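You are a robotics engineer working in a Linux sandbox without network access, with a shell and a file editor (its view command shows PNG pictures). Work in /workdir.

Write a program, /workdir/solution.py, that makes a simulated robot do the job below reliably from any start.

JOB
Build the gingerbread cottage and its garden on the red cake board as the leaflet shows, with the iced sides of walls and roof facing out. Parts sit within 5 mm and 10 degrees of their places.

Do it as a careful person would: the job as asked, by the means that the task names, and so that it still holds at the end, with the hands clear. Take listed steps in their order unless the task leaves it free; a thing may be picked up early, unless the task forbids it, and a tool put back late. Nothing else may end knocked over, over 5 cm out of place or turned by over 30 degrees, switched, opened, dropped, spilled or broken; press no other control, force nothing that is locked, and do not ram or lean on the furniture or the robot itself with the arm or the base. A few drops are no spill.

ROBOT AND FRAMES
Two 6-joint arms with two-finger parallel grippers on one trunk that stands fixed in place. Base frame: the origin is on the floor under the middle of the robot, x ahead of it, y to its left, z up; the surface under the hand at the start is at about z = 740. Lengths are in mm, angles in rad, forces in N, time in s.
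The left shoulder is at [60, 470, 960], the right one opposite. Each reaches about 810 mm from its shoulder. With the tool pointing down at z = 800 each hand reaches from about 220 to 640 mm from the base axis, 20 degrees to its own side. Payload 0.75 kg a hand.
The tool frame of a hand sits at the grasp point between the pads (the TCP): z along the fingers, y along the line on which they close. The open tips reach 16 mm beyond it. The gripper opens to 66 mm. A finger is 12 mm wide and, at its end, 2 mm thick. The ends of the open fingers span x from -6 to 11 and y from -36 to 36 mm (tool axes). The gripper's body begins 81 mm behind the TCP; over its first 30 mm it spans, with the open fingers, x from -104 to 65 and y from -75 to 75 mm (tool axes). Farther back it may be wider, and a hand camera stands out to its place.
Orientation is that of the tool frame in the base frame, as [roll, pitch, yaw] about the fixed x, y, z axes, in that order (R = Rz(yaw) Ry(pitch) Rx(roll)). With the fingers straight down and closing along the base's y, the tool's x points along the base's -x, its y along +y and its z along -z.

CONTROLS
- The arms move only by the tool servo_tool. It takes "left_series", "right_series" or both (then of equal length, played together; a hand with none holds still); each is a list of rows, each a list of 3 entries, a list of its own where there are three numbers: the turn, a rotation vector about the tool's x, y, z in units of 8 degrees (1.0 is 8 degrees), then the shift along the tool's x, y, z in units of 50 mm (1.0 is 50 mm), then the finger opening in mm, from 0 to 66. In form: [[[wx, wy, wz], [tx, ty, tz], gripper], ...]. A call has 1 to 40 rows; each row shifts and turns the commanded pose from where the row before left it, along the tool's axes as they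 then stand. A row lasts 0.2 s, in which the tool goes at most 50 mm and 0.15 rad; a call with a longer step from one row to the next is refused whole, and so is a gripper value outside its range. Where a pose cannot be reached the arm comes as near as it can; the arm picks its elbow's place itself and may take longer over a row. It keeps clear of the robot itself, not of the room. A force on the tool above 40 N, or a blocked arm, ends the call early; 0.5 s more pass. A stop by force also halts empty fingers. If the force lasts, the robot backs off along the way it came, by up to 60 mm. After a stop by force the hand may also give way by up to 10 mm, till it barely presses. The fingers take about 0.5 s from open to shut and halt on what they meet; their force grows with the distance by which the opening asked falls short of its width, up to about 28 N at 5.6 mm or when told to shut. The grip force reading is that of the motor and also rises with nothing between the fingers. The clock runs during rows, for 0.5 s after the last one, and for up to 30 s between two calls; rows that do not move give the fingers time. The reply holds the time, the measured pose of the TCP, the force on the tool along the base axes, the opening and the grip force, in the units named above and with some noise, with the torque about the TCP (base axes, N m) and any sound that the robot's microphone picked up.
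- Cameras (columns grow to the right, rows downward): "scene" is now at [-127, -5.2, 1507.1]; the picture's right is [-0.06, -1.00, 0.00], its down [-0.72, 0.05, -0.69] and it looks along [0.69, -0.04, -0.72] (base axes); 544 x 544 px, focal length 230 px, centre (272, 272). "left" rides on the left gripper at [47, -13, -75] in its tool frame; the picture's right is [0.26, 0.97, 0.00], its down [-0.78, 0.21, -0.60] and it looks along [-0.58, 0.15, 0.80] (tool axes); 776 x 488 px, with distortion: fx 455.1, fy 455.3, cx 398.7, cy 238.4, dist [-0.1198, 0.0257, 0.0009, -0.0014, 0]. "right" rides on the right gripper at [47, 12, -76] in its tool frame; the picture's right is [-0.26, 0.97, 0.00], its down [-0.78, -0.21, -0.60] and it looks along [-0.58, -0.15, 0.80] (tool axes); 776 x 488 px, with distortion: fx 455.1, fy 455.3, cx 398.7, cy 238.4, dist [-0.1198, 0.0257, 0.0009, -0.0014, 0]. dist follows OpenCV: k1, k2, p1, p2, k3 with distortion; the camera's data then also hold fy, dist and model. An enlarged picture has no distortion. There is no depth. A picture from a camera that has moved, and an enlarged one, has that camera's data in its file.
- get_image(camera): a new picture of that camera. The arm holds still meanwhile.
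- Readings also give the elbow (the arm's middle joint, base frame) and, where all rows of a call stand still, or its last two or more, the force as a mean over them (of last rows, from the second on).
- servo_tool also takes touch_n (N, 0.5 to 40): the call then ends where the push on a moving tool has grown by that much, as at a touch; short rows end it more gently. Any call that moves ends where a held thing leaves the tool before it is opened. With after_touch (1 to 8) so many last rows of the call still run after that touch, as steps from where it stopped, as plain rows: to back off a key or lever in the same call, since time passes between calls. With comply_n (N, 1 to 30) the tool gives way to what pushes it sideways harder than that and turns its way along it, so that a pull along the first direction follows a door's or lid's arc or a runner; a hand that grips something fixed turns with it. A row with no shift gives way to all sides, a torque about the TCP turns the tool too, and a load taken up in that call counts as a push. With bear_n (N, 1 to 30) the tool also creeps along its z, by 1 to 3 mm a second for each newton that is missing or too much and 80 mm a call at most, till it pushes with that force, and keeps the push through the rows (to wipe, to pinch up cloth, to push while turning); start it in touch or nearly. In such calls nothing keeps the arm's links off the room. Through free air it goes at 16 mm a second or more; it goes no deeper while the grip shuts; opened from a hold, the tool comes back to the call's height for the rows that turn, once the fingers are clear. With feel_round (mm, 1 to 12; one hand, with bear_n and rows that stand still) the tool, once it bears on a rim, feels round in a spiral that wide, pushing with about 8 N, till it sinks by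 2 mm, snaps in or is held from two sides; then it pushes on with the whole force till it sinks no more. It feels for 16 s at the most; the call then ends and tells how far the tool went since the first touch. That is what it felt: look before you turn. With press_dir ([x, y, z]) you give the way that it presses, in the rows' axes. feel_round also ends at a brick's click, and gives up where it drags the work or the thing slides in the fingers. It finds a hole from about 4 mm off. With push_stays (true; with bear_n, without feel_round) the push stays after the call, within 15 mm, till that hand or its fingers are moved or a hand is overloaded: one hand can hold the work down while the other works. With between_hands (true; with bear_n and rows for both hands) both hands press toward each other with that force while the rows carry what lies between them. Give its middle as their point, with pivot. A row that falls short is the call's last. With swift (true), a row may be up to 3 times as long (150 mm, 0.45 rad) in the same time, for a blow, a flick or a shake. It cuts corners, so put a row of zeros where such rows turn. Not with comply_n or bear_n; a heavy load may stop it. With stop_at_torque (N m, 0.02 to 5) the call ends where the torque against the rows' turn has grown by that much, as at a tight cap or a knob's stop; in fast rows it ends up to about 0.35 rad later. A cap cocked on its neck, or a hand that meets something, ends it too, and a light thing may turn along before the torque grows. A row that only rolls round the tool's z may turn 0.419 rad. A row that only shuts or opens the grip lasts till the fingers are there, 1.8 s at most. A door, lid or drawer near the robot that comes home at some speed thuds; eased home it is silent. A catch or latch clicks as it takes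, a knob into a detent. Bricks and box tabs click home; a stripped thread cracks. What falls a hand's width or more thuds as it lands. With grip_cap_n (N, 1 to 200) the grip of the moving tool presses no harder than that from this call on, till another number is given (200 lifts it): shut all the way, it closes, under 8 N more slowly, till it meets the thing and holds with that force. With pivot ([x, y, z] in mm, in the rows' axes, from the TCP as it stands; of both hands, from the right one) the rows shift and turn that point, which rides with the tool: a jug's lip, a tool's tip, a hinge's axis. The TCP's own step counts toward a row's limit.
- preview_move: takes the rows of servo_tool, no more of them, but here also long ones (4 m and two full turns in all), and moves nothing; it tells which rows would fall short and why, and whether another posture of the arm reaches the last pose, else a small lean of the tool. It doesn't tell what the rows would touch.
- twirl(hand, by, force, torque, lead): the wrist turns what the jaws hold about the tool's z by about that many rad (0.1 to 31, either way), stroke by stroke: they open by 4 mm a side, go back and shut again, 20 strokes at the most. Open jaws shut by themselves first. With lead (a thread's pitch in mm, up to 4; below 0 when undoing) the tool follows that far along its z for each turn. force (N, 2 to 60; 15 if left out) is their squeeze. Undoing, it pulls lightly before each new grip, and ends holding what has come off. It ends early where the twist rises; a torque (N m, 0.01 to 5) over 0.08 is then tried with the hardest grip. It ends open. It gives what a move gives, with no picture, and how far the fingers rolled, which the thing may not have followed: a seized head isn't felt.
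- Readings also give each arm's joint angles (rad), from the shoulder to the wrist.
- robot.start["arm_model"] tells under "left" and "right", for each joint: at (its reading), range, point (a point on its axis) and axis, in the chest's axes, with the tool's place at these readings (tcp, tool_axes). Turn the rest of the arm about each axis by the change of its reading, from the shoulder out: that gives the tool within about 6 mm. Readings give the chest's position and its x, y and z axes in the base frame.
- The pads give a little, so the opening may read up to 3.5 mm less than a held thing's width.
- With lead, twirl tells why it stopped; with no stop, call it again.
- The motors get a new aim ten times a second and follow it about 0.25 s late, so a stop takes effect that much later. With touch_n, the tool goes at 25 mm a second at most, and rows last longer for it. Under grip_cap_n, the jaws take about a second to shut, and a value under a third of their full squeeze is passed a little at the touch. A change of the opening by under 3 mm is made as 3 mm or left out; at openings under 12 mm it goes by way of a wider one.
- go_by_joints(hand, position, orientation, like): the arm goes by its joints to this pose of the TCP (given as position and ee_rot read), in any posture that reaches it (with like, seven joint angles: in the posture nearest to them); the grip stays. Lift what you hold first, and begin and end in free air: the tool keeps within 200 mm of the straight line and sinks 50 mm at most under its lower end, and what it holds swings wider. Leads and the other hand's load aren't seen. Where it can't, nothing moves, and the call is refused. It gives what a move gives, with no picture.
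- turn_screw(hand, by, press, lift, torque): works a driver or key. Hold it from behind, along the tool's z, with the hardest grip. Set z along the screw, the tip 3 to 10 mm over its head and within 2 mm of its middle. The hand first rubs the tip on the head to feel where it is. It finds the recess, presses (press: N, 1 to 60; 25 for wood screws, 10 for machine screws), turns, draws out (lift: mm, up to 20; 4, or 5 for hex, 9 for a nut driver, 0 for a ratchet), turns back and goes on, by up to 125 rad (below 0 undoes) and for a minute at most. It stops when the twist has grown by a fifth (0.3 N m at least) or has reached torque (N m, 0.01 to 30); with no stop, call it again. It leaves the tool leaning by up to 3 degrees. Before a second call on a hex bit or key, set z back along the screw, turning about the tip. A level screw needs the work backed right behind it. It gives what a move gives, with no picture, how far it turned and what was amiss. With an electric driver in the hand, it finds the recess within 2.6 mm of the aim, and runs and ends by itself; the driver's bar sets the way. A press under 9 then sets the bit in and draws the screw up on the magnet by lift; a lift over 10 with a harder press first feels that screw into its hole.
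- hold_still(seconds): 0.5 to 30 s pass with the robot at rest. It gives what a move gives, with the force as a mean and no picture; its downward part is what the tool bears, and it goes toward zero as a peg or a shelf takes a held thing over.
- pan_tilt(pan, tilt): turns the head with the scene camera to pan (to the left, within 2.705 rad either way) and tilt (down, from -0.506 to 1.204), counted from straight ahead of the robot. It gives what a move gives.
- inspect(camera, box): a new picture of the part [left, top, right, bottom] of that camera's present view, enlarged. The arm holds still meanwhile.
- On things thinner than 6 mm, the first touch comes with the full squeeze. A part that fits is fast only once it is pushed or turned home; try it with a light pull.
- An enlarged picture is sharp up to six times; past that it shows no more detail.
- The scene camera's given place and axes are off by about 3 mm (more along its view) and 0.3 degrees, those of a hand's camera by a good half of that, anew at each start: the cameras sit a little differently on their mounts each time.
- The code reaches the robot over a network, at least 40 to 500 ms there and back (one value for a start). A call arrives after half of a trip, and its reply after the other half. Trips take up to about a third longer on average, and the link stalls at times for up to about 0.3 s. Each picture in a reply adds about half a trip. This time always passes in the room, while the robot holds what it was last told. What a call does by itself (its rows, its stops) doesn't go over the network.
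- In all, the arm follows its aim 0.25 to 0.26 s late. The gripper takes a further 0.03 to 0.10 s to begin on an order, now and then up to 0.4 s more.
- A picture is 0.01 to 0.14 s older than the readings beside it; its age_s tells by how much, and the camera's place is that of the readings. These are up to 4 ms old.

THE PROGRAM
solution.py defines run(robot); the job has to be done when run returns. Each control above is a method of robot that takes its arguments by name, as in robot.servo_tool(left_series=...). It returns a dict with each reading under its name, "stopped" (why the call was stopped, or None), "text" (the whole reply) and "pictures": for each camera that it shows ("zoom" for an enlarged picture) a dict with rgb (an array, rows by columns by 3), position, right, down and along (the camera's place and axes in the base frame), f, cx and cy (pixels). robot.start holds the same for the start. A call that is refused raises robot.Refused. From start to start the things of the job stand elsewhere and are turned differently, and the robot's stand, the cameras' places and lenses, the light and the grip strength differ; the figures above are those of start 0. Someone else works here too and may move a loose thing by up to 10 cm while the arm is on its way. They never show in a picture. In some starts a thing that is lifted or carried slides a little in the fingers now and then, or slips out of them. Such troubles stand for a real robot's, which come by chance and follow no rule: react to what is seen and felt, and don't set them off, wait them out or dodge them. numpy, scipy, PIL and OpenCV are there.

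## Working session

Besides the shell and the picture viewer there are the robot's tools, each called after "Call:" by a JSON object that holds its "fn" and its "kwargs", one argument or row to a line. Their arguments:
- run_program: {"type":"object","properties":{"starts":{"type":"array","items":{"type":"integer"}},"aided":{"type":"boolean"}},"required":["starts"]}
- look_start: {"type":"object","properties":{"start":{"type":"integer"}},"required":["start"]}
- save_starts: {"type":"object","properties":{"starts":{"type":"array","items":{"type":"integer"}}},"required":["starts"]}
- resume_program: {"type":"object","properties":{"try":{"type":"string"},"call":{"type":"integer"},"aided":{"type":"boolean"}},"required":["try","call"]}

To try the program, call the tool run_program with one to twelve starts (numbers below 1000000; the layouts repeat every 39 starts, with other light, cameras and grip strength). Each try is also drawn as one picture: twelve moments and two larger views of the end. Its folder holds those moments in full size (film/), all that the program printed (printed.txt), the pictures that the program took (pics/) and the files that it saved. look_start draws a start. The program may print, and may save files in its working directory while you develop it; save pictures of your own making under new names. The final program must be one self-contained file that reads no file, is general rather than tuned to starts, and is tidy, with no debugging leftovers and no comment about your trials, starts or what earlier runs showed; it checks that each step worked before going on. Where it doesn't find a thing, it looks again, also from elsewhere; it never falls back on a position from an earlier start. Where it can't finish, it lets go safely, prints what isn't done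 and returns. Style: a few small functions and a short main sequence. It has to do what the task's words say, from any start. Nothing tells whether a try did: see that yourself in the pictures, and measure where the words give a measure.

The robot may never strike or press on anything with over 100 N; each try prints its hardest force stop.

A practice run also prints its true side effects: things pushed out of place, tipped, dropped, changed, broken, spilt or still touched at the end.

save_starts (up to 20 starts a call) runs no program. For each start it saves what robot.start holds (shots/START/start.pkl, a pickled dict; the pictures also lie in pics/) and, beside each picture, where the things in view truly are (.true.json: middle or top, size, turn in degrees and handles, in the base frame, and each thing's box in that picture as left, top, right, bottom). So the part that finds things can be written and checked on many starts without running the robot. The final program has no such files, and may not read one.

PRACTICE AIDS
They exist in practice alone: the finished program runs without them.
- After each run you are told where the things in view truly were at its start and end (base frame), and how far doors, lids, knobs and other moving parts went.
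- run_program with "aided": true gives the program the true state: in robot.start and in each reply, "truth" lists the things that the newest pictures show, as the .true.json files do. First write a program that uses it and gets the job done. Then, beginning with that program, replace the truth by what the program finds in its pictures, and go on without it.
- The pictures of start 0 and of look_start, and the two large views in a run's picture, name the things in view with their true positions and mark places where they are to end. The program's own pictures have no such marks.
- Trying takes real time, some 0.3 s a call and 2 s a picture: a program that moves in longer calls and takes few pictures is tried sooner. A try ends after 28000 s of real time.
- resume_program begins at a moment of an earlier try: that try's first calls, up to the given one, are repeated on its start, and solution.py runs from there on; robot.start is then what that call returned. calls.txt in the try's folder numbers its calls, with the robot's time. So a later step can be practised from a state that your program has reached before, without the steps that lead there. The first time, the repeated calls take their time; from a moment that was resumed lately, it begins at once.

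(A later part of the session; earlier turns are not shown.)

```bash
cd /workdir; cat src/f_bench.py
```

```text
# ---------------------------------------------------------------- the table and what is on it

SIGHT = 105


def plates(table):
    """The cake board, the rack and the tray, each with the rings or the holder by which it can be drawn."""
    board, rack, tray = board_shape(), rack_shape(), tray_shape()
    return [Part(name, shape, grasps, Site(table, np.eye(4), 0), leeway=2 * ON_TABLE) for name, shape, grasps in (
        ('board', board, handles([RING_PLACES[2] @ shift(y=-30)], 42)),
        ('rack', rack, handles(RACK_SLOTS[:2], 18)),
        ('tray', tray, handles([TRAY_RINGS[1] @ shift(y=25)], 33)))]


def batch(name, shape, grasping, sites, holders=(), edges=(), spares=(), **more):
    """Parts of one kind, one for each site. Those without a holder to start in have to be found."""
    grasps = grasping(shape, *edges)
    parts = [Part(name, shape, grasps, site, [*spares, *holders], **more) for site in sites]
    for part, holder in zip(parts, holders):
        part.parent, part.local = holder.parent, holder.local
    return parts


def sites(plate, places, stroke=0, **more):
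    return [Site(plate, place, stroke, **more) for place in places]


def cottage(board, rack):
    """The parts of the cottage, in the leaflet's order."""
    sides, ends = HOUSE @ turn(Z, [180, 0]), HOUSE @ turn(Z, [-90, 90]) @ shift(y=-45)
    slopes = sides @ shift(z=PEAK) @ turn(X, SLOPE - 90) @ shift(y=-3, z=-91.7)
    slots = [Site(rack, place, depth) for place, depth in zip(RACK_SLOTS, RACK_DEPTHS)]
    walls = batch('side wall', wall_shape(), cookie_grasps, sites(board, sides @ shift(y=-45), 9), slots[:2],
                  edges=(56.8, (42, 50, 58), 16.3, 3.5))
    front, back = sites(board, ends, 66, bearers=walls)
    edges = (56.8, (10, 17, 24), 16.3, 3.5)
    gables = (batch('door gable', gable_shape(True), cookie_grasps, [front], slots[4:5], edges)
              + batch('window gable', gable_shape(False), cookie_grasps, [back], slots[5:], edges))
    door = batch('door', door_shape(), cookie_grasps, sites(board, [DOOR_PLACE], 11.5), sites(rack, [RACK_DOOR], 12.8),
                 edges=(0, (10, 22), 24, 14), spares=sites(board, FENCE_PLACES, 11.5), alike=2)
    roofs = batch('roof panel', roof_shape(), cookie_grasps, sites(board, slopes, 10, way_out=-Y, bearers=gables),
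                  slots[2:4], edges=(57.3, [47.7], 15.5, 4.5))
    ridge = sites(board, [HOUSE @ shift(z=PEAK - 4.8) @ ACROSS], 12, bearers=roofs)
    chimney = batch('chimney', chimney_shape(), chimney_grasps, ridge, sites(rack, [RACK_CHIMNEY], 6), alike=2)
    return walls + gables + door + roofs + chimney


def garden(board, tray):
    """The parts of the garden, in the leaflet's order."""
    slots, beds = sites(board, FENCE_PLACES, 11.5), sites(board, RING_PLACES, 5.5, play=0.8)
    cones, rings = sites(tray, TRAY_CONES, 16.3, play=0.7), sites(tray, TRAY_RINGS, 4.2, play=0.8)
    headings = turn(Z, np.arange(0, 360, 30))
    lollipop_rests = headings @ shift(20, 0, 10.7) @ turn(Y, 81) @ shift(z=-52.5)
    gumdrop_rests = [shift(), *headings @ shift(z=8.6) @ turn(Y, 92) @ shift(z=-10)]
    return (batch('tree', tree_shape(), cookie_grasps, sites(board, TREE_PLACES, 12), sites(tray, TRAY_TREES[::-1], 12.5),
                  edges=(0, [8], 18, 14), spares=slots, alike=2)
            + batch('lollipop', lollipop_shape(), lollipop_grasps, sites(board, LOLLIPOP_PLACES, 16.3, play=0.7),
                    spares=cones, rests=lollipop_rests, alike=18)
            + batch('fence', fence_shape(), cookie_grasps, slots, sites(tray, TRAY_FENCES[::-1], 12.5),
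                    edges=(0, (10, 20), 54, 11), spares=slots, alike=2)
            + batch('purple gumdrop', gumdrop_shape(PURPLE), gumdrop_grasps, beds[:2], spares=rings,
                    rests=gumdrop_rests, alike=18)
            + batch('yellow gumdrop', gumdrop_shape(YELLOW), gumdrop_grasps, beds[2:], spares=rings,
                    rests=gumdrop_rests, alike=18))


class Bench:
    """The robot and its model of the table."""

    def __init__(self, robot):
        self.troubles = Setback, robot.Refused
        self.hands = left, right = Hand(robot, 'left'), Hand(robot, 'right')
        left.other, right.other = right, left
        self.eye = Camera(robot, 'scene', None, camera_pose(robot.start['pictures']['scene']))
        self.table = Body('table')
        self.board, self.rack, self.tray = self.plates = plates(self.table)
        self.fixtures = [Body('trunk', Shape(box(60, 180, -600, 600, 825, 835, DARK), 12), sharp=False),
                         Body('leaflet', leaflet_shape(), sharp=False)]
        self.parts = cottage(self.board, self.rack) + garden(self.board, self.tray)

    def bodies(self, *left_out):
        """All that has been found, but for these bodies."""
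        arms = [piece for hand in self.hands if hand not in left_out for piece in hand.pieces()]
        things = [thing for thing in self.plates + self.parts if thing.parent and self.holder(thing) not in left_out]
        return arms + [thing for thing in things if thing not in left_out] + self.fixtures

    def holder(self, part):
        return next((hand for hand in self.hands if hand.load is part), None)

    def is_free(self, site):
        resting = [part for part in self.parts if part.parent and not self.holder(part)]
        return all(norm((part.centre - site.pose[:3, 3])[:2]) > 25 for part in resting)

    def clearings(self, part, obstacles):
        """Sites on the barest spot of the tray, one for each pose in which a part can rest there."""
        spots = level(list(itertools.product(range(-110, 111, 10), range(-90, 91, 10))), 0)
        tall = obstacles.tree.data[obstacles.tree.data[:, 2] > TABLE + PLATE + 6]
        rooms, _ = cKDTree(tall[:, :2]).query(apply(self.tray.pose, spots)[:, :2])
        spot = spots[rooms.clip(max=part.shape.radius + 25).argmax()]
        return [Site(self.tray, shift(*spot) @ rest, 0, rest[2, :3], play=4) for rest in part.rests]

    def plan(self, part, site, least=2.5):
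        """The best way to get a part to a site, or else to a stopover on the way there."""
        hand, obstacles = self.holder(part), Obstacles(self.bodies(part, *self.hands))
        planner = Planner(part, self.hands, obstacles, self.board.centre * (1, 0.5, 1) + (-65, 0, 50), least)
        leg = partial(planner.from_hold, hand) if hand else partial(planner.from_rest, planner.starts(part.pose, way_out(part)))
        stops = [*filter(self.is_free, part.stopovers), *self.clearings(part, obstacles)]
        plan, end = leg(site), site
        total = plan.cost
        for stop in stops:
            if total > DETOUR + (1 if part.is_round else 4) and (first := leg(stop)).cost < total:
                cost = first.cost + planner.onward(stop, site, stops)
                if cost < total:
                    plan, end, total = first, stop, cost
        if np.isfinite(total):
            return plan, end
        if least < 0:
            raise Setback(f'no way to bring the {part.name} to its place')
        return self.plan(part, site, least - 1)

    def handle(self, plate, goal):
        """The best hold by which to slide a plate to a goal."""
        obstacles, grasps = Obstacles(self.bodies(plate, *self.hands)), plate.grasps
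        costs = [access(hand, plate.pose[None], grasps, LIFT * Z, obstacles, 2.5)[0] + hand.strain(goal @ grasps.tools)
                 for hand in self.hands]
        plan = cheapest(map(grasps.plan, self.hands, costs))
        if not np.isfinite(plan.cost):
            raise Setback(f'no hold on the {plate.name}')
        return plan.hold

    def travel(self, hand, tool, attempts=3):
        goal = hand.angles_for(tool)
        try:
            if abs(goal - hand.angles).max() > 0.06:
                hand.follow(route(hand, goal, Obstacles(self.bodies(hand))), pace=38)
        except Shortfall:
            if attempts == 1:
                raise
            self.travel(hand, tool, attempts - 1)

    def park(self, *hands):
        for hand in hands:
            self.travel(hand, frame(-Z, -X, SHOULDER[hand.side] + (240, 0, 50)))

    def find_plate(self, plate):
        view = self.eye.snap(plate.centre, 200)
        if careful_fit([view], self.bodies(), {plate: 10 * ON_TABLE}, plate).support(plate) < LIKELY:
            raise Setback(f'the {plate.name} is not to be seen')
        return view

    def survey(self):
        """Finds the board by its colour and the two plates beside it, and lines up the head's camera."""
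        self.park(*self.hands)
        view = self.eye.snap((480, 0, TABLE), 450)
        spots = view.spots(patches(colour_map(view, self.fixtures[:1], RED))[0], view.depths(self.fixtures[:1]) - 14)
        middle = np.append((spots.min(0) + spots.max(0))[:2] / 2, TABLE + PLATE)
        for plate, side in zip(self.plates, (0, 1, -1)):
            plate.put(shift(*middle + side * 287 * Y - abs(side) * 10 * X), self.table)
        self.fixtures[1].local = shift(*middle)
        views = [self.find_plate(plate) for plate in self.plates]
        Fit(views, self.bodies(), {self.eye: (3, 3, 5, 0.3, 0.3, 0.3)} | dict.fromkeys(self.plates, 3 * ON_TABLE), rough=())
        for plate in self.plates:
            plate.site.local = plate.local

    def calibrate(self, hand):
        """Finds an arm's bias and how its camera sits."""
        self.travel(hand, frame(-Z, -X, SHOULDER[hand.side] * (0, 0.4, 1) + (self.board.centre[0] - 150) * X))
        views = [self.eye.snap(hand.fingers[0].centre, SIGHT), hand.camera.snap(hand.pose[:3, 3], SIGHT)]
        for doubt in (3, 1):
            careful_fit(views, self.bodies(), {hand: doubt * BIAS_SIGMA, hand.camera: (1.5, 1.5, 1.5, 0.05, 0.05, 0.05)},
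                        hand.fingers[0])
        self.park(hand)

    def snaps(self, body, hands):
        radius = max(body.shape.radius, SIGHT)
        return [camera.snap(body.centre, radius) for camera in [self.eye] + [hand.camera for hand in hands]]

    def look(self, part, hands, leeway=None):
        """Fits the hands, the part and what lies round it to new pictures. Tells the part's support."""
        holder, free = self.holder(part), {hand: hand.doubt * BIAS_SIGMA for hand in hands}
        if not holder:
            free[part] = part.leeway if leeway is None else leeway
        elif part.is_round:
            free[holder.pinch] = (2, 0.3, 2) + (3 * holder.doubt,) * 3
        else:
            holder.level_load()
            free[holder.pinch] = (2, 0.3, 2, 0.5, 3, 0.5)
        near = {body: np.repeat([0.4, 0.6], 3) for body in part.site.bearers if norm(body.centre - part.centre) < 150}
        near |= {plate: 0.5 * ON_TABLE for plate in self.plates if 0 < norm(plate.centre - part.centre) < 190}
        fit = careful_fit(self.snaps(part, hands), self.bodies(), free, part, near)
        for hand in hands:
            hand.doubt = 0.3
        return fit.support(part)

    def viewpoint(self, hand, part, clear_of=()):
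        """The pose of a free hand in which its camera adds most to what the head sees of a part."""
        centre, obstacles = part.centre, Obstacles([*self.bodies(hand), *clear_of])
        ways = RANDOM.normal(size=(6000, 3))
        ways[:, 2] = abs(ways[:, 2]) + 0.4
        eyes = centre + unit(ways) * RANDOM.uniform(240, 420, (6000, 1))
        tools = frame(centre - eyes, RANDOM.normal(size=eyes.shape), eyes) @ inv(hand.camera.local)
        strains = hand.strain(tools)
        tools = tools[np.argsort(strains + RANDOM.random(6000))[:min(np.isfinite(strains).sum(), 80)]]
        points, margins = hand.hull(tools, np.full(len(tools), WIDE_OPEN))
        tools = tools[obstacles.room(points[:, ::4], margins[::4], 45) >= 45][:20]
        free, blurs = {part: np.full(6, 3.0), hand: BIAS_SIGMA}, []
        for tool in tools:
            hand.show(joints_for(hand.side, tool), WIDE_OPEN)
            views = [camera.foresee(centre, SIGHT) for camera in (self.eye, hand.camera)]
            rates = np.concatenate([Outline(view, self.bodies(), 4).rates(free) for view in views])
            blurs.append(np.diag(inv(rates.T @ rates + np.eye(12)))[:6].sum())
        hand.show(hand.angles, hand.opening)
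        return tools[np.argmin(blurs)] if blurs else None

    def watch(self, part, foreseen=None):
        """Brings a free hand's camera to bear on a part, as it will be with its holder in the foreseen pose.

        Gives the hands that see it.
        """
        holder, clear_of = self.holder(part), []
        hand = holder.other if holder else min(self.hands, key=lambda hand: norm(SHOULDER[hand.side] - part.centre))
        if foreseen is not None:
            clear_of = [Body(piece.name, piece.shape, None, piece.pose) for piece in holder.pieces()]
            holder.show(holder.angles_for(foreseen), holder.opening)
        tool = self.viewpoint(hand, part, clear_of)
        hand.other.show(hand.other.angles, hand.other.opening)
        if tool is not None:
            if not holder:
                self.park(hand.other)
            hand.grip(WIDE_OPEN)
            self.travel(hand, tool)
        return [hand] * (tool is not None) + [holder] * bool(holder)

    def views_of_table(self):
        """Pictures of the whole table, from the head first and then from the hands."""
        self.park(*self.hands)
        yield self.eye.snap(self.board.site.pose[:3, 3], 450)
        for plate in self.plates[::-1]:
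            for hand in self.watch(plate):
                self.look(plate, [hand])
                yield hand.camera.snap(plate.centre, 300)

    def sightings(self, part, view):
        """Spots on the table where a view shows a part's colour that the model doesn't account for."""
        depths = view.depths(self.bodies(part)) - 0.6 * part.shape.radius
        found = [view.spots(patch, depths).mean(0) for patch in patches(colour_map(view, self.bodies(part), part.shape.colour))]
        return [spot for spot in found if (abs(spot - self.board.site.pose[:3, 3] + 45 * X) < (235, 550, 130)).all()][:3]

    def lies_on(self, plate, points, margin=-3):
        return (abs(apply(inv(plate.pose), points)[..., :2]) < plate.shape.edges.max((0, 1))[:2] + margin).all(-1)

    def clearance(self, part):
        """How far a part is over what lies under it; below zero where it would sink in."""
        floor = TABLE + PLATE * np.any([self.lies_on(plate, part.points) for plate in self.plates], 0)
        return (part.points[:, 2] - floor).min()

    def steadiness(self, part):
        """Favours resting poses that lie low."""
        height = apply(part.pose, part.shape.heart)[2] - TABLE - min(self.clearance(part), 0)
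        return 1 if self.holder(part) else np.exp(-height / 16)

    def recognise(self, part, views, spot, former):
        """Gives a part the pose near a spot that suits the views best, and tells its support."""
        heart, pivot = shift(*part.shape.heart), Body('pivot')
        silhouette = Silhouette(views, self.bodies(part), part.shape)
        found, starts, fits = silhouette.guesses(spot), [former @ heart], []
        for guess in [frame(Z, found[0, :3, 0], found[0, :3, 3]), *found]:
            distances, degrees = gap(guess @ part.turns[:, None], np.array(starts))
            if len(starts) < 30 and ((distances > 8) | (degrees > 22)).all():
                starts.append(guess)
        part.parent, part.local = pivot, inv(heart)
        hands = {view.camera.parent: 0.3 * BIAS_SIGMA for view in views[1:]}
        before = snapshot(hands)
        for pivot.local in starts:
            restore(before)
            fit = Fit(views, self.bodies(), {pivot: (2, 2, 2, 6, 6, 6)}, hands, rough=(8, 4)[part.is_round:])
            merit = max(fit.evidence(part), 0.1) * silhouette.cover(pivot.local[None], 0.7)[0] * self.steadiness(part)
            fits.append((merit * (1 if fits else 1.2), fit))
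        best = max(fits, key=lambda pair: pair[0])[1]
        restore(best.state)
        return best.support(part)

    def identify(self, part, spot):
        """Looks at a spot from two sides, and tells whether the part is there."""
        holder, where, parent = self.holder(part), part.pose, part.parent
        if norm(part.centre - spot) > 30:
            part.put(shift(*spot - part.shape.middle), self.table)
        try:
            hands = self.watch(part)
            views = self.snaps(part, hands)
            careful_fit(views, self.bodies(part), {hand: hand.doubt * BIAS_SIGMA for hand in hands}, self.board)
            if self.recognise(part, views, spot, where) < (DOUBTFUL if holder else LIKELY):
                return False
            bases = [plate for plate in self.plates if self.lies_on(plate, apply(part.pose, part.shape.heart))]
            fall = self.clearance(part) if abs(self.clearance(part)) < 3.5 and not holder else 0
            where, parent = shift(z=-fall) @ part.pose, holder.pinch if holder else (bases + [self.table])[0]
            return True
        finally:
            part.put(where, parent)

    def confirms(self, part):
        """Whether a new look bears out where a part is. The farther that moves it, the clearer it has to be."""
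        holder, before, points = self.holder(part), snapshot([part]), part.points
        support = self.look(part, [holder] if holder else [])
        if support > min(LIKELY + 0.15 * part.is_round + (0 if holder else part.strayed(points) / 40), 0.7):
            return True
        restore(before)

    def find(self, part, closely=False):
        """Makes sure of where a part is: where it was thought to be, or else anywhere on the table."""
        holder, is_quick = self.holder(part), part.parent and not closely
        if is_quick and self.confirms(part):
            return
        if part.parent and not holder:
            self.park(*self.hands)
            for plate in self.plates:
                self.find_plate(plate)
        if part.parent and (is_quick and self.confirms(part) or self.identify(part, part.centre)):
            return
        if not holder:
            part.parent = None
            for view in self.views_of_table():
                if any(self.identify(part, spot) for spot in self.sightings(part, view)):
                    return
        raise Setback(f'the {part.name} is not to be found')
```

```bash
cd /workdir; cat src/d_hand.py; cat dev/lg.sh; cat dev/rec.py; ls runs/022_start40 runs/022_start40/* | head -40
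```

```text
# ---------------------------------------------------------------- hands

LOWEST = np.array([-2.9, -1.7, 0.52, -2.9, 0.25, -2.9])
HIGHEST = np.array([2.9, 1.18, 2.95, 2.9, 2.08, 2.9])
AT_EASE = np.array([0.3, 0.15, 0.45, 0.3, 0.45, 0.3])
SCATTER = np.array([1.6, 2.5, 3.5, 2, 2.5, 2.3]) / 1000
BIAS_SIGMA = np.array([0.5, 0.6, 0.6, 1.2, 1.2, 1.2])
PAD = np.array([3, 0, 12])
GRIP_FORCE, SHARED_GRIP_FORCE, WIDE_OPEN = 18, 13, 66


def pose_reading(reply, side):
    return pose(Rotation.from_euler('xyz', reply[side + '_ee_rot']).as_matrix(), reply[side + '_position'])


def joint_readings(reply, side):
    """An arm's joint angles, refined by the steadier reading of its tool's position."""
    joints = np.delete(reply[side + '_joint angles'], 2)
    here, *beside = tool_pose(side, joints + np.eye(7, 6, -1) / 1000)[:, :3, 3]
    return joints + np.linalg.pinv((beside - here).T) @ (reply[side + '_position'] - here) / 1000


class Hand(Body):
    """An arm's tool. Its true joint angles are the readings plus a bias that is found by sight."""

    def __init__(self, robot, side):
        super().__init__(side, palm_shape(side), sharp=False)
        self.robot, self.side, self.other = robot, side, None
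        self.load, self.hold = None, None
        self.bias, self.doubt = np.zeros(6), 3.0
        self.fingers = [Body('finger', shape, self, sharp=not root)
                        for sign in (1, -1) for root, shape in enumerate(finger_shapes(sign))]
        self.limbs = [Body('limb', Shape(box(-25, x, -25, 25, -20, 320, DARK), 12), sharp=False) for x in (80, 25)]
        self.pinch = Body('pinch', None, self, shift(*PAD))
        mount = inv(pose_reading(robot.start, side)) @ camera_pose(robot.start['pictures'][side])
        self.camera = Camera(robot, side, self, mount)
        self.read(robot.start)
        self.aim, self.lead, self.jaws = self.joints, np.zeros(6), WIDE_OPEN

    def read(self, reply):
        self.joints, self.opening = joint_readings(reply, self.side), reply[self.side + '_opening']
        self.show(self.angles, self.opening)

    @property
    def angles(self):
        return self.joints + self.bias

    def show(self, angles, opening):
        """Sets the model of the arm to these true angles and this opening."""
        self.limbs[0].local, self.limbs[1].local, self.local = links(self.side, angles)
        for finger, sign in zip(self.fingers, (1, 1, -1, -1)):
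            finger.local = shift(y=sign * opening / 2)

    def level_load(self):
        """A flat part can only slide and swivel between the pads."""
        x, _, z, at = self.pinch.local[:3].T * (1, 0, 1)
        self.pinch.local = frame(z, x, at)

    def pieces(self):
        return [self] + self.fingers + self.limbs

    def twists(self):
        steps = inv(self.local) @ tool_pose(self.side, self.angles + np.eye(6) * np.radians(0.01))
        return 100 * np.hstack([steps[:, :3, 3], rotation_vector(steps)])

    def nudge(self, step):
        self.bias = self.bias + np.radians(step)
        self.show(self.angles, self.opening)

    @cached_property
    def feelers(self):
        """Points on the shut gripper, densest at its tips, and the side to which each opens."""
        finger = np.vstack([body.shape.cloud for body in self.fingers[:2]])
        finger = np.vstack([thinned(finger[finger[:, 2] > -12], 4), thinned(finger[finger[:, 2] <= -12], 10)])
        groups = [finger, finger * (1, -1, 1), thinned(self.shape.cloud, 18), thinned(self.shape.edges[:, 0], 8)]
        points, sides = np.vstack(groups), np.repeat([Y, -Y, 0 * Y, 0 * Y], [len(group) for group in groups], 0)
        order = np.argsort(-points[:, 2])
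        return points[order], sides[order]

    def hull(self, tools, openings, share=slice(None)):
        """The gripper's points at these tool poses, from the tips back, and the margin that each has to keep."""
        points, sides = self.feelers[0][share], self.feelers[1][share]
        return apply(tools, points + np.multiply.outer(openings, sides) / 2), 0.08 * norm(points - PAD, axis=1)

    def angles_for(self, tools):
        angles = joints_for(self.side, tools)
        if np.isnan(angles).any():
            raise Setback(f'too far for the {self.side} arm')
        return angles

    def strain(self, tools):
        """How hard each tool pose is on the joints; infinite where the arm can't take it."""
        joints = joints_for(self.side, tools) - self.bias
        slack = np.minimum(joints - LOWEST, HIGHEST - joints) / AT_EASE
        return np.where((slack > 0).all(-1), ((1 - slack).clip(0) ** 2).sum(-1), np.inf)

    def play(self, aims):
        """Commands these joint angles, one a row."""
        poses = tool_pose(self.side, np.array([self.aim, *aims]))
        steps = inv(poses[:-1]) @ poses[1:]
        rows = [[spin.tolist(), move.tolist(), float(self.jaws)]
                for spin, move in zip(rotation_vector(steps) / np.radians(8), steps[:, :3, 3] / 50)]
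        self.aim, force = aims[-1], GRIP_FORCE if self.jaws or self.other.jaws else SHARED_GRIP_FORCE
        for first in range(0, len(rows), 40):
            reply = self.robot.servo_tool(**{self.side + '_series': rows[first:first + 40]}, grip_cap_n=force)
            self.read(reply)
            self.other.read(reply)
            if reply['stopped'] or 'out of reach' in reply['text']:
                self.aim, self.lead = self.joints, np.zeros(6)
                raise Setback(reply['stopped']) if reply['stopped'] else Shortfall(f'the {self.side} arm fell short')

    @property
    def sag(self):
        """How far the aim is ahead of the joints, beyond their friction."""
        return self.aim - self.joints - self.lead

    def pressing(self, sag):
        """How far the aim lies beyond what the tool touches, given the sag that the arm had in free air."""
        return gap(tool_pose(self.side, self.joints + self.sag - sag), tool_pose(self.side, self.joints))[0]

    def unwind(self, sag, rows=3):
        """Stops pressing: takes the aim back to the sag that the arm had in free air."""
        self.play(np.linspace(self.aim, self.joints + self.lead + sag, rows + 1)[1:])

    def follow(self, path, pace):
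        """Goes along true joint angles at pace mm a row. Each joint's aim leads it by the play of its friction."""
        aims = [self.aim]
        for step in np.diff([self.angles, *path], axis=0):
            reach = norm((apply(tool_pose(self.side, aims[-1]), -HAND * Z) - SHOULDER[self.side])[:2])
            lead = np.array([4.2, max(0.026 * reach, 8), 5.8, 2, 1, 5]) / 1000
            lead = (self.lead * (step != 0) + 10 * step).clip(-lead, lead)
            aims.append(aims[-1] + step + lead - self.lead)
            self.lead = lead
        poses = tool_pose(self.side, np.array(aims))
        distances, degrees = gap(poses[:-1], poses[1:])
        progress = np.cumsum([0, *np.maximum(distances, 6 * degrees) / pace])
        self.doubt = max(self.doubt, min(self.doubt + progress[-1] * pace / 250, 1))
        count = int(progress[-1] + min(progress[-1], 3)) + 1
        speeds = np.minimum(np.minimum(np.arange(count) + 1, count - np.arange(count)), 3)
        rows = np.cumsum([*speeds, 0]) / speeds.sum() * progress[-1]
        self.play(np.column_stack([np.interp(rows, progress, joint) for joint in np.transpose(aims)]))

    def steer(self, target, pace=10):
        """Goes straight to a true tool pose."""
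        distance, degrees = gap(self.pose, target)
        path = self.angles_for(straight(self.pose, target, int(distance / 8 + degrees / 2) + 2))
        if abs(np.diff(path, axis=0)).max() > 0.5:
            raise Setback(f'the {self.side} arm has no straight way')
        self.follow(path[1:], pace)

    def home_in(self, target, points=PAD[None], lax=0 * Z):
        """Brings these points of the tool exactly to a pose, less so along the lax direction.

        The last millimetres are made with as few joints as will do, since each adds its scatter.
        """
        if gap(self.pose, target)[0] > 6:
            self.steer(target)
        choices, before = np.array(list(itertools.product((0, 1), repeat=6))), 120
        for _ in range(4):
            tools = tool_pose(self.side, self.angles + np.eye(7, 6, -1) * SCATTER)
            offsets = (apply(tools, points) - apply(target, points)) @ (np.eye(3) - 0.7 * np.outer(lax, lax))
            error, *beside = np.hstack([offsets.reshape(7, -1) / len(points) ** 0.5, 30 * rotation_vector(inv(target) @ tools)])
            rates = (beside - error) * choices[..., None]
            steps = -np.linalg.solve(rates @ rates.swapaxes(1, 2) + 0.003 * np.eye(6), (rates @ error)[..., None])
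            left = ((error + (steps * rates).sum(1)) ** 2).sum(1) + (rates ** 2).sum((1, 2))
            if left.min() > left[0] - 0.25 or left[0] > max(0.6 * before, 5):
                break
            before = left[0]
            self.follow([self.angles + steps[left.argmin(), :, 0] * SCATTER], 12)

    def grip(self, opening):
        """Opens or shuts the fingers. A hand that already holds the part eases its grip first."""
        if opening != self.jaws:
            self.jaws = opening
            if not opening and self.other.load:
                self.other.play([self.other.aim] * 2)
            self.play([self.aim] * (2 if opening else 6))
#!/bin/bash
# lg.sh RUN n0 n1 [width] [all]: the log between two calls
awk -v a=$2 -v b=$3 '{n=substr($1,2)+0} n>=a && n<=b' /workdir/runs/$1/dev.log | if [ -z "$5" ]; then grep -v "   steer\|   home"; else cat; fi | sed -E 's/ agr ([0-9. ]+) w([0-9]) cpu [0-9.]+/ \1 w\2/; s/ q \[.*//; s/ +/ /g; s/\[ /[/g; s/^\[([0-9]+) [0-9]+s\]/\1/' | cut -c1-${4:-150}
# offline access to a run's records
import sys;sys.path.insert(0,'/workdir/dev')
from lib import *
use(globals(),'abcdefgh');exec(open('/workdir/dev/state.py').read())
np.set_printoptions(precision=1,suppress=True,linewidth=220)
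def folder(run): return sorted(glob.glob(f"/workdir/runs/{run}*"))[0]
def records(run):
    out=[];f=open(folder(run)+'/dev.pkl','rb')
    while True:
        try: out.append(pickle.load(f))
        except Exception: return out
class Run:
    Refused=KeyError
    def __init__(s,run):
        s.dir=folder(run);s.start=pickle.load(open(s.dir+'/start.pkl','rb'));s.B=Bench(s);s.N=nodes_of(s.B);s.recs=records(run);s.fits=[r for r in s.recs if r['kind']=='fit']
        s.pic=dict(zip([int(l.split()[0]) for l in open(s.dir+'/calls.txt') if 'inspect' in l],sorted((f[:-4] for f in glob.glob(s.dir+'/pics/*_zoom.png')),key=lambda f:int(f.split('/')[-1].split('_')[0]))))
    def fit(s,n): return [r for r in s.fits if r['n']>=n][0]
    def views(s,r): return [View(s.N[c],load(s.pic[n])) for c,n in r['views']]
    def refit(s,r):
        set_state(s.B,r['pre']);V=s.views(r);return V,careful_fit(V,s.B.bodies(),{s.N[k]:v for k,v in r['sought'].items()},s.N[r['subject']],{s.N[k]:v for k,v in r['steady'].items()})
def dev(a,b):
    d=inv(a)@b;return np.r_[b[:3,3]-a[:3,3],np.degrees(a[:3,:3]@rotation_vector(d))]
if __name__=='__main__':
    # rec.py RUN pre|post|raw|refit cols scale n...
    R=Run(sys.argv[1]);ims=[];labs=[];sc=float(sys.argv[4])
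    for a in sys.argv[5:]:
        n,_,sel=a.partition(':');r=R.fit(int(n))
        if sys.argv[2]=='refit': V,f=R.refit(r);print(n,f.support(R.N[r['subject']]),[round(f.agreement(v),2) for v in V])
        else: set_state(R.B,r['pre' if sys.argv[2]=='pre' else 'post']);V=R.views(r)
        for i,(v,(c,k)) in enumerate(zip(V,r['views'])):
            if sel and str(i) not in sel: continue
            im=v.rgb[...,::-1].copy() if sys.argv[2]=='raw' else overlay(v,R.B.bodies())
            ims.append(cv2.resize(im,None,fx=sc,fy=sc,interpolation=cv2.INTER_AREA));labs.append(f'{k} {c}')
    montage(ims,int(sys.argv[3]),'/workdir/tmp/a.png',labs)
runs/022_start40/calls.txt
runs/022_start40/dev.log
runs/022_start40/dev.pkl
runs/022_start40/film.png
runs/022_start40/printed.txt
runs/022_start40/solution.py
runs/022_start40/start.pkl

runs/022_start40:
calls.txt
dev.log
dev.pkl
film
film.png
pics
printed.txt
solution.py
start.pkl

runs/022_start40/film:
00_0s.png
01_57s.png
02_198s.png
03_328s.png
04_540s.png
05_1032s.png
06_1279s.png
07_1772s.png
08_2196s.png
09_2720s.png
10_3748s.png
11_4122s.png

runs/022_start40/pics:
000_left.json
000_left.png
000_right.json
000_right.png
000_scene.json
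000_scene.png
```

```bash
cd /workdir; cat runs/022_start40/printed.txt | cut -c1-200 | head -80; dev/lg.sh 022_start40 60 330 170
```

```text
Setback: the lollipop has caught on its way in.
Setback: the lollipop is not to be found.
Setback: the lollipop is not to be found.
Setback: no way to bring the lollipop to its place.
Setback: the lollipop has caught on its way in.
Setback: the lollipop is not to be found.
Setback: the lollipop is not to be found.
Setback: the lollipop is not to be found.
Setback: the lollipop has caught on its way in.
Setback: the lollipop is not to be found.
Setback: the lollipop is not to be found.
Setback: the lollipop could not be set in its place.
Setback: the side wall is not to be found.
Setback: the side wall is not to be found.
Setback: the side wall is not to be found.
Setback: the side wall is not where it was thought to be.
Setback: the roof panel has caught on its way in.
Setback: the roof panel is not to be found.
Setback: the roof panel is not where it was thought to be.
Setback: the fingers missed the roof panel.
Setback: the roof panel is not where it was thought to be.
Setback: the fingers missed the roof panel.
Setback: the roof panel is not where it was thought to be.
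Setback: the roof panel is not to be found.
Setback: stopped in row 4 (right hand): the force on the tool passed its limit at 40 N (the readings are from after the stop); the commanded pose is now the measured one.
Setback: the fingers missed the roof panel.
Setback: the fingers missed the roof panel.
Stopped: the roof panel could not be set in its place.
Not in place: roof panel, chimney, tree, tree, tree, lollipop, lollipop, fence, fence, purple gumdrop, purple gumdrop, yellow gumdrop, yellow gumdrop.
60 travel right to [300. -470. 1010.] z [-0. -0. -10.] left [2.1 0.1 1. -0. -0.4 0.7]
61 fit board sup 0.95 0.94 w1 moved [0. -0. 0. 0. -0. -0.] 
61 plate board at [534. -85.3] off home [0. -0. 0. 0. -0. -0.]
62 fit lollipop sup 0.82 0.87 w1 moved [0.4 -0.1 0. 0.1 -1.1 0.7] est-true [0.3 -1.2 -0.6] tilt 81
62 misfit h -9.1 max -9.1 aside 102.4
62 plan lollipop right cost 1.7 pad [0. 0. 33.] w 5 STOPOVER [415. -344.2 754. ] [0. -1. 0.2] cpu 15.6
62 pick_up lollipop
64 travel right to [464.1 -226.1 810.5] z [3. -2. -9.] left [-1.8 0.5 2.1 -0.2 -0.2 0.1]
66 fit lollipop sup 0.75 0.81 0.91 w1 moved [-0. -0. 0. -0.1 -0.7 0.3] right [2.2 1.9 -0.9 0.2 0.1 -0.5] est-true [0.3 -1.2 -0.5] tilt 81
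72 fit lollipop sup 0.81 0.86 0.86 w1 moved [-0. 0. 0. -0.1 0.4 -0.2] right [-0.4 -0.1 0.1 0. 0.1 0.1] est-true [0.2 -1.2 -0.5] tilt 81
77 fit lollipop sup 0.81 0.85 0.82 w1 moved [-0.2 -0. 0.1 0.3 0.5 0.1] right [0.6 -0.5 0.2 0.1 0. -0. ] est-true [0. -1.2 -0.4] tilt 81
78 shut right 4.0
81 fit lollipop sup 0.73 0.91 0.87 w1 moved [-0.5 0. 0.1 0.1 0.4 -0. ] right [-0.1 0.6 0.3 -0.1 -0.2 0.1] right.pinch [0.7 -0.3 0.1 -0.4 0.5 0. ] est-true [-0.4 -0.4 0.1]
81 plan lollipop right cost 0.4 pad [-0.2 0.2 33.7] w 5 STOPOVER [387.8 -391.7 754. ] [0.9 0.5 0.2] cpu 14.7
81 ease_in lollipop right site
82 travel right to [419.1 -377.6 801.2] z [-0. 4. -9.] left [2.8 1.2 2.3 0.1 -0.7 0. ]
83 travel left to [388.7 -105.1 818.7] z [-1. -7. -7.] left [-6.2 -2.1 -0.8 1.1 -0.2 -0.7]
86 fit lollipop sup 0.72 0.81 0.89 0.80 w1 moved [0.9 -1.6 0.5 -1.4 -1.6 -0. ] left [5.1 -0.7 1.6 0.5 0.1 0.4] right [0.9 -1.6 0.7 0. -0.8 0.1] right.pinch [0.2 0.1 0.2 1
91 fit lollipop sup 0.66 0.79 0.86 0.76 w1 moved [0.6 -0.2 -0.2 0.5 -0.7 -0.3] left [0.2 0.3 -0.2 -0. -0.1 -0.1] right [0.6 -0. -0.2 0. -0.2 -0.2] right.pinch [0.2 -0.1 -
91 misfit h 12.1 max 12.5 aside 1.2
95 fit lollipop sup 0.68 0.80 0.84 0.73 w1 moved [-0.3 0.1 0.3 -0.2 0.8 0.1] left [-0.2 0. 0.1 0.1 0. 0. ] right [-0.1 0.3 -0.1 0. -0. 0.2] right.pinch [0.2 0. -0.4 -0.2 
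95 misfit h 7.2 max 7.3 aside 0.6
95 misfit h 7.2 max 7.3 aside 0.6
99 fit lollipop sup 0.60 0.77 0.81 0.70 w1 moved [0.4 0.4 -0.6 0.8 -1. -0.4] left [-0. 0. -0.1 -0. -0. -0. ] right [0.4 0.3 -0.1 0. -0. -0.1] right.pinch [0. -0.1 0.5 -0.
99 misfit h -0.1 max 0.3 aside 1.0
99 let_go right
104 fit lollipop sup 0.72 0.82 0.83 0.86 w1 moved [1.7 -1.8 -0.3 5.5 3.8 -5.5] left [-0.1 -0. -0.1 0. 0. -0. ] right [-0.8 -0.5 1. -0.2 -0.1 0. ] est-true [-0.7 -0.4 -0.8
105 fit lollipop sup 0.65 0.79 w1 moved [-0.1 -0. -0. 0.4 -1.2 -0.1] est-true [-0.8 -0.4 -0.8] tilt 82
105 misfit h 1.2 max 1.2 aside 149.7
105 plan lollipop right cost 0.7 pad [0. 0. 52.5] w 21 cpu 4.2
106 travel left to [300. 470. 1010.] z [-0. -0. -10.] left [-1. -3.3 -3. -1.8 -0.4 -0.8]
106 pick_up lollipop
108 travel right to [444.2 -371.1 828.6] z [-1. 0. -10.] left [-2.4 -3. -0.3 -0.1 0.1 -0.1]
110 fit lollipop sup 0.78 0.81 0.92 w1 moved [0.3 -0.3 -0.1 0. -0.1 0.1] right [-0.7 -0.4 -0.4 -0.2 0.3 -0.2] est-true [-0.6 -0.7 -0.9] tilt 82
114 fit lollipop sup 0.78 0.77 0.89 w1 moved [0.1 0. -0.2 0.2 0.1 0.2] right [-0.1 -0.2 -0.4 -0.2 -0. -0.1] est-true [-0.5 -0.7 -1.1] tilt 82
117 fit lollipop sup 0.75 0.77 0.90 w1 moved [0.2 0.1 -0.1 0.3 -0.1 0.3] right [0. -0. -0.6 0. 0. -0.1] est-true [-0.3 -0.6 -1.2] tilt 82
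123 fit lollipop sup 0.76 0.75 0.88 w1 moved [-0.1 -0.2 -0.2 0.3 -0.2 -0.1] right [0.1 0.1 0.5 0. -0.1 0. ] est-true [-0.3 -0.8 -1.4] tilt 82
129 fit lollipop sup 0.73 0.75 0.87 w1 moved [0.2 0.1 -0.1 0.4 -0.3 0.2] right [0.1 0.1 0.2 -0.1 0.1 -0. ] est-true [-0.1 -0.7 -1.4] tilt 82
130 shut right 18.0
133 fit lollipop sup 0.76 0.81 0.88 w1 moved [0.5 -0. 0.2 -0. -0.6 0.9] right [0.2 0.2 0.2 0.2 -0. 0.2] right.pinch [-0.1 0. -0.2 0.5 -0.3 -0.8] est-true [0.3 -1.3 -1.2] 
133 plan lollipop right cost 0.1 pad [0. -0.1 52.3] w 21 cpu 0.1
133 ease_in lollipop right site
134 travel right to [518.8 -316.2 856.6] z [5. -8. -3.] left [2.6 -0. 1.3 0.2 0.1 -0.4]
135 travel left to [499.9 -131.6 1020.9] z [2. -9. -2.] left [-12. -8.1 -3.3 1.1 0.5 -1.4]
138 fit lollipop sup 0.61 0.90 0.83 0.76 w1 moved [-0.7 0.4 -2. 2.7 -3.1 -2.2] left [3.1 2.2 -3.4 0.8 0.6 1. ] right [-1.9 -0.9 -1.9 -0.5 -0.3 -0.6] right.pinch [0.3 0.3 
144 fit lollipop sup 0.63 0.89 0.84 0.81 w1 moved [-0.1 -0.6 0.5 -0.5 1. -0.2] left [0.3 -0.2 -1.1 0. -0.1 -0. ] right [0.3 -0.1 0.5 0.1 -0.1 -0. ] right.pinch [-0. -0.2 
144 misfit h 13.8 max 13.8 aside 1.4
150 fit lollipop sup 0.62 0.87 0.83 0.83 w1 moved [-0.1 0.1 0.4 -0.5 0.1 -0.2] left [0.1 0.1 -0.4 -0. 0.1 -0.1] right [0.2 0.1 0.5 0.1 0. -0.2] right.pinch [0.1 -0.1 -0.2
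150 misfit h 7.7 max 7.7 aside 0.7
150 misfit h 7.7 max 7.7 aside 0.7
154 fit lollipop sup 0.60 0.89 0.83 0.83 w1 moved [0.5 0. -0.3 0.6 -0.9 -0.1] left [0.2 0.1 -0. -0. 0.1 -0. ] right [0.2 -0.3 -0.4 -0.1 0.1 -0. ] right.pinch [-0.1 0. -0.
154 misfit h 16.1 max 16.1 aside 1.3
160 fit lollipop sup 0.64 0.87 0.83 0.81 w1 moved [-1. 0.3 0.4 0.4 1.4 -0.1] left [-0.1 0.1 0.3 0. -0.1 -0.1] right [-0.5 0.3 0.4 -0.1 -0.1 0.1] right.pinch [0. -0.1 0.1 
160 misfit h 13.4 max 13.4 aside 2.0
164 fit lollipop sup 0.68 0.88 0.84 0.84 w1 moved [0.3 -0.4 -0.6 0. 0.6 -0.2] left [0.1 -0.1 -0.2 0. -0. 0. ] right [0.3 -0.4 -0.6 0. 0.2 -0. ] right.pinch [-0. 0.1 0.1 0
164 misfit h 7.9 max 8.0 aside 0.6
164 misfit h 7.9 max 8.0 aside 0.6
168 fit lollipop sup 0.62 0.88 0.83 0.83 w1 moved [0.2 0.5 0.2 1. -1. -0.1] left [0.1 0.1 0.1 -0.1 0.1 0. ] right [-0.2 0. 0.1 0.1 -0. -0.1] right.pinch [-0.1 0. -0.1 -0.
168 misfit h 16.2 max 16.2 aside 1.2
174 fit lollipop sup 0.66 0.90 0.83 0.82 w1 moved [-0.8 0.2 0.6 -0.1 1.8 -0.1] left [-0.2 -0.1 -0.1 0.1 -0.1 -0.1] right [-0.2 0.3 0.6 -0.1 -0.1 0.1] right.pinch [0. -0. 
174 misfit h 14.5 max 14.6 aside 2.3
180 fit lollipop sup 0.68 0.89 0.85 0.82 w1 moved [0.7 0.4 -0.1 0.5 0.2 -0.4] left [0.4 -0.2 -0.3 -0. -0. 0.1] right [0.7 0.3 -0.1 0.1 -0. -0.1] right.pinch [-0. 0.1 0.2 
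180 misfit h 6.5 max 6.5 aside 0.5
180 misfit h 6.5 max 6.5 aside 0.5
184 fit lollipop sup 0.70 0.85 0.84 0.84 w1 moved [-0.6 -0.3 -0.6 0.4 0.2 -0.1] left [-0.2 0.1 0.4 0. 0. -0.1] right [-0.5 -0.5 -0.6 -0.1 0.2 -0. ] right.pinch [0. 0. -0.
184 misfit h 16.3 max 16.3 aside 1.9
186 SETBACK ease_in the lollipop has caught on its way in
186 SETBACK the lollipop has caught on its way in
187 travel left to [612.1 -23.4 919.9] z [4. -9. -3.] left [-2.1 -1.2 -2.1 -0.2 0.4 0.1]
190 fit board sup 0.92 0.89 0.88 0.88 w1 moved [0. 0. 0. -0. 0. 0.] left [0.8 -1.7 1. 0.3 -0.1 0.8] right [-0.5 0.2 -0.1 -0.1 -0. 0. ] 
190 identify lollipop False at [523.4 -326.7 828.2] tilt 0 on pinch cpu 13.6 est-true [1.4 -2.7 -0.8] tilt 5 lollipop
190 SETBACK the lollipop is not to be found
191 travel left to [537.9 -97.5 1064.3] z [4. -9. -3.] left [4.5 2.7 -11.4 0.8 0.3 0. ]
194 fit board sup 0.90 0.89 0.73 0.88 w1 moved [0. 0. 0. -0. 0. 0.] left [-3.1 -0.9 -2.7 0.3 0.3 -1. ] right [-0.3 0.2 0.4 0.1 0.1 0.1] 
194 identify lollipop False at [523.4 -326.7 828.2] tilt 0 on pinch cpu 15.0 est-true [1.4 -3.7 -2.8] tilt 5 lollipop
194 SETBACK the lollipop is not to be found
195 travel left to [521.2 -105.4 1048.2] z [1. -10. -1.] left [-1.7 -1.3 7. -0.6 -0.4 0.1]
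198 fit board sup 0.23 0.88 0.78 0.88 w1 moved [0. 0. 0. -0. 0. 0.] left [2.4 -0.4 1.1 -0.5 -0. 0.7] right [0.1 -0.1 -0.2 0. -0. -0. ] 
198 identify lollipop True at [513.8 -310.3 847.4] tilt 81 on pinch cpu 7.4 est-true [-8.2 12.7 14.4] tilt 5 lollipop
198 SETBACK no way to bring the lollipop to its place
198 set_down right
200 travel right to [565.1 -433. 820.7] z [4. 7. -5.] left [-1.4 1.8 -3.5 1. 1.4 -0.3]
201 let_go right
204 travel left to [300. 470. 1010.] z [-0. -0. -10.] left [4.1 -3. 2.7 -1.2 -0.8 0.5]
205 travel right to [300. -470. 1010.] z [-0. -0. -10.] left [3.6 -3. 5.1 0.4 -0.8 -0.1]
206 fit board sup 0.94 0.93 w1 moved [-0.2 -0. -0. 0. -0. 0.1] 
206 plate board at [534. -85.3] off home [0. -0. 0. 0. -0. 0.]
207 fit rack sup 0.77 0.93 w1 moved [-0.1 -0. -0. 0. 0. -0. ] 
207 plate rack at [531.1 202.4] off home [-0.1 0. -0. 0. 0. -0. ]
208 fit tray sup 0.85 0.88 w1 moved [0.2 0. 0. -0. -0.1 0. ] 
208 plate tray at [525.3 -375.7] off home [-0. 0. 0. 0. -0.1 0.1]
210 travel right to [421.1 -589.6 820.8] z [2. 6. -7.] left [-4.4 8.7 -3.7 0.5 1. 0.4]
212 fit board sup 0.69 0.92 0.86 w1 moved [0. 0. 0. 0. 0. -0.] right [0.7 -5.2 2.4 -1.3 -1.4 0. ] 
212 identify lollipop True at [556.4 -436.2 759.3] tilt 80 on tray cpu 5.1 est-true [-0.6 -0.2 0.3] tilt 82 lollipop
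212 misfit h 2.2 max 2.2 aside 123.1
212 plan lollipop right cost 1.7 pad [0. -0. 33.] w 5 STOPOVER [415.2 -344.1 753.8] [0. -1. 0.2] cpu 14.7
212 pick_up lollipop
214 travel right to [546.5 -444.9 825. ] z [1. 1. -10.] left [-0.2 -6.1 1.3 0.2 0.1 -0.6]
216 fit lollipop sup 0.73 0.88 0.88 w1 moved [0.1 0. -0.2 -0.4 -0.4 0.3] right [0.2 2.2 -1.1 -0.2 -0.1 -0.4] est-true [-0.5 -0.2 0.1] tilt 82
220 fit lollipop sup 0.73 0.87 0.77 w1 moved [-0.2 0.1 -0.1 -0.2 0.3 0.1] right [-0.2 -0.2 -0.1 0. 0. 0.1] est-true [-0.6 -0. -0.1] tilt 82
224 fit lollipop sup 0.62 0.88 0.79 w1 moved [0.1 -0.3 -0. 0.5 0.2 0.6] right [-0.4 -0.2 -0.3 -0. 0.1 -0. ] est-true [-0.5 -0.4 -0.1] tilt 82
225 shut right 4.0
228 fit lollipop sup 0.54 0.87 0.76 w1 moved [0.3 0.2 0.4 1.1 0.6 -0.9] right [-0.1 0.6 0.7 -0. -0.1 -0.1] right.pinch [0. 0.6 0.3 1.2 -0.1 1. ] est-true [-0.7 -1.5 -0.3]
230 fit lollipop sup 0.53 0.87 0.77 w1 moved [0.5 -0.2 0.3 0.3 -0.4 0.4] right [0.3 0. 0.6 -0. -0.1 -0. ] right.pinch [0.1 0.3 0.2 0.2 0.4 -0.4] est-true [-0.1 -1.7 -0. ]
231 travel left to [513.2 -137.7 915.5] z [6. -6. -5.] left [-3.4 -1.6 3.5 0.6 -0.5 -0.2]
234 fit board sup 0.00 0.87 0.79 0.84 w1 moved [0. 0. 0. 0. 0. -0.] left [-6. -0. -6.5 2.1 1. -2.1] right [-0.2 -0. -0.4 -0.1 0. 0.1] 
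234 identify lollipop True at [558.1 -436.9 804.9] tilt 80 on pinch cpu 7.3 est-true [0.1 -1.9 -0.1] tilt 82 lollipop
234 plan lollipop right cost 0.3 pad [-0.8 0.9 33. ] w 5 STOPOVER [387.7 -392. 753.8] [0.9 0.5 0.2] cpu 14.5
235 travel left to [300. 470. 1010.] z [-0. -0. -10.] left [3.1 0.5 -3.4 -0.3 -0.5 -0. ]
235 ease_in lollipop right site
236 travel right to [412.2 -379.4 801. ] z [0. 2. -10.] left [0.9 2.1 2.2 0.2 -0.1 -0.2]
237 travel left to [455.3 -104.6 902.7] z [4. -9. -1.] left [-6.8 -4.1 7.1 -0.5 -0.5 -1.4]
240 fit lollipop sup 0.66 0.80 0.81 0.68 w1 moved [1.3 1.4 -0.1 1. 1.7 -0.1] left [-6.8 3.2 -11.9 2.4 2.3 -0.7] right [1.9 1.1 -0.4 0. -0.9 0.6] right.pinch [-0.4 -0.6 -0
245 fit lollipop sup 0.57 0.76 0.77 0.69 w1 moved [0.2 0.4 -0.8 1.3 -0.7 0.4] left [0.1 0.1 0.4 0.1 0. -0. ] right [0.1 0.3 0.5 -0.1 -0.1 -0.2] right.pinch [-0.1 0.2 1.2 
245 misfit h 9.9 max 10.4 aside 1.1
249 fit lollipop sup 0.58 0.79 0.76 0.69 w1 moved [0.2 0.1 -0.2 0.2 0.1 0.5] left [-0. 0.3 0.3 0. -0. -0. ] right [0.1 0.2 -0.5 -0.1 0. -0. ] right.pinch [0.1 0. -0.2 0.4
249 misfit h 6.3 max 6.7 aside 0.9
249 misfit h 6.3 max 6.7 aside 0.9
253 fit lollipop sup 0.58 0.78 0.77 0.72 w1 moved [0.6 -0.1 -0.5 1. -1. 0. ] left [-0. -0.1 -0.3 -0. 0. 0. ] right [0.7 -0.2 0.4 -0. -0.2 -0.1] right.pinch [-0.2 0. 0.9 0
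253 misfit h -1.8 max -1.5 aside 2.1
253 let_go right
258 fit lollipop sup 0.68 0.82 0.78 0.84 w1 moved [1.4 -0.6 -0.9 10.9 4.4 -11.5] left [-0. 0.3 0.3 0. 0. 0. ] right [-1.2 -0.1 0.3 0.3 0.7 -0.3] est-true [0.8 -0.6 -2. ] 
259 fit lollipop sup 0.77 0.81 w1 moved [0.2 -0.1 0. 0.4 -1.4 -0.9] est-true [0.9 -0.8 -2. ] tilt 82
259 misfit h -1.6 max -1.6 aside 152.5
259 plan lollipop right cost 0.8 pad [0. 0. 52.5] w 21 cpu 4.1
260 travel left to [300. 470. 1010.] z [-0. -0. -10.] left [1.9 -3.3 -1.8 -1.5 0.2 0.2]
260 pick_up lollipop
262 travel right to [438.7 -365.4 826.8] z [-0. -1. -10.] left [-3. -1.3 -1.6 -0.3 0.3 -0.5]
264 fit lollipop sup 0.82 0.80 0.91 w1 moved [-0. -0. 0. -0.1 -0.2 0.1] right [-1.5 -2.2 -1.4 -0.4 0.8 -0.2] est-true [0.9 -0.8 -2. ] tilt 82
269 fit lollipop sup 0.79 0.76 0.83 w1 moved [-0.1 0. -0. -0.1 0.1 0.1] right [-0.3 0. -0.1 -0.1 0. -0. ] est-true [0.8 -0.7 -2. ] tilt 82
273 fit lollipop sup 0.80 0.77 0.84 w1 moved [0. 0. -0. 0.3 0.3 -0. ] right [0.3 -0.2 -0.3 -0. -0.1 -0.1] est-true [0.9 -0.7 -2.1] tilt 82
279 fit lollipop sup 0.77 0.75 0.84 w1 moved [-0. -0. -0.1 0.2 0.3 -0.2] right [0.1 0.2 0.2 0. -0.1 -0. ] est-true [0.8 -0.8 -2.1] tilt 82
283 fit lollipop sup 0.75 0.74 0.80 w1 moved [0. 0. 0. 0.5 0. 0.2] right [0.2 -0.2 -0.2 -0. -0. -0.1] est-true [0.9 -0.7 -2.1] tilt 82
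284 shut right 18.2
287 fit lollipop sup 0.72 0.77 0.86 w1 moved [-0.5 -0.5 1.1 -0.2 1.1 1.4] right [-0.3 0.1 0.9 0.1 0.1 0.1] right.pinch [0.3 -0. 0.3 0.2 1. -1.3] est-true [-0.3 -1.2 -1.7]
287 plan lollipop right cost 0.2 pad [-0.1 0.2 52.8] w 21 cpu 0.1
287 ease_in lollipop right site
288 travel right to [518.4 -315.9 856.8] z [5. -8. -2.] left [1.9 -2.8 -0.5 -0. 0.5 0. ]
289 travel left to [358. -72.4 849. ] z [6. -4. -7.] left [-2. -0.9 3.6 0.3 -0.9 -0.5]
292 fit lollipop sup 0.49 0.92 0.89 0.74 w1 moved [-2.1 -1.4 -2.1 0.4 0.6 -2.2] left [1.4 6.5 -2. 1.3 0.4 0.2] right [-1.7 -1.8 -2. -0.6 -0.1 -0.8] right.pinch [0.3 0.2 -
299 fit lollipop sup 0.64 0.89 0.91 0.82 w1 moved [0.3 0. 0.8 -0.3 -0.8 0.1] left [-0. 0. -0.3 0. 0. -0. ] right [-0.1 0.5 0.6 0. -0.2 -0.1] right.pinch [-0.2 -0.1 0.3 -0
299 misfit h 15.2 max 15.2 aside 0.9
305 fit lollipop sup 0.57 0.89 0.90 0.83 w1 moved [0.8 -1.3 0.3 -0.8 -0.7 -0. ] left [0.2 0.2 0.2 -0. 0. -0. ] right [0.2 -0.4 -0. 0.1 0.1 -0.1] right.pinch [-0.5 0. 0.6 
305 misfit h 7.0 max 7.0 aside 1.7
311 fit lollipop sup 0.58 0.88 0.89 0.85 w1 moved [0.4 -0.4 0.1 -0.6 -0.3 0.1] left [-0.2 -0. 0. 0.1 -0.1 -0. ] right [0.2 0.1 -0. 0. 0. 0. ] right.pinch [-0.2 -0. 0.3 -0
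311 misfit h 4.6 max 4.7 aside 0.8
315 fit lollipop sup 0.55 0.89 0.90 0.83 w1 moved [-0.5 0.6 0. 0. 0.8 -0.2] left [0.1 0.1 0. -0. -0. 0. ] right [0. 0.1 0.2 0.1 0. -0. ] right.pinch [0.3 0. -0.5 0.3 0.3 
315 misfit h 4.8 max 4.8 aside 0.9
319 fit lollipop sup 0.55 0.88 0.90 0.84 w1 moved [-0.2 0.4 -0.2 0.3 -0.1 -0.1] left [-0. -0.1 -0. 0. -0. 0. ] right [-0.1 0. -0.2 -0. 0. -0. ] right.pinch [0.1 -0. -0.3 
319 misfit h 6.2 max 6.2 aside 0.8
322 fit lollipop sup 0.57 0.88 0.90 0.83 w1 moved [-0.1 0.4 0.1 0.1 0.2 -0.1] left [-0. 0. -0.1 0. 0. -0. ] right [0.1 0.1 0.1 0. 0. 0. ] right.pinch [0.1 0. -0.2 0.1 0.2
322 misfit h 6.3 max 6.3 aside 1.3
327 fit lollipop sup 0.56 0.89 0.90 0.83 w1 moved [0.3 -0.4 0.1 -0. -0.3 -0. ] left [0. 0.1 0.1 -0.1 0.1 0.1] right [0.1 -0.1 0.1 -0. -0.1 -0. ] right.pinch [-0.1 -0. 0.3
327 misfit h 6.5 max 6.5 aside 0.6
327 misfit h 6.5 max 6.5 aside 0.6
```

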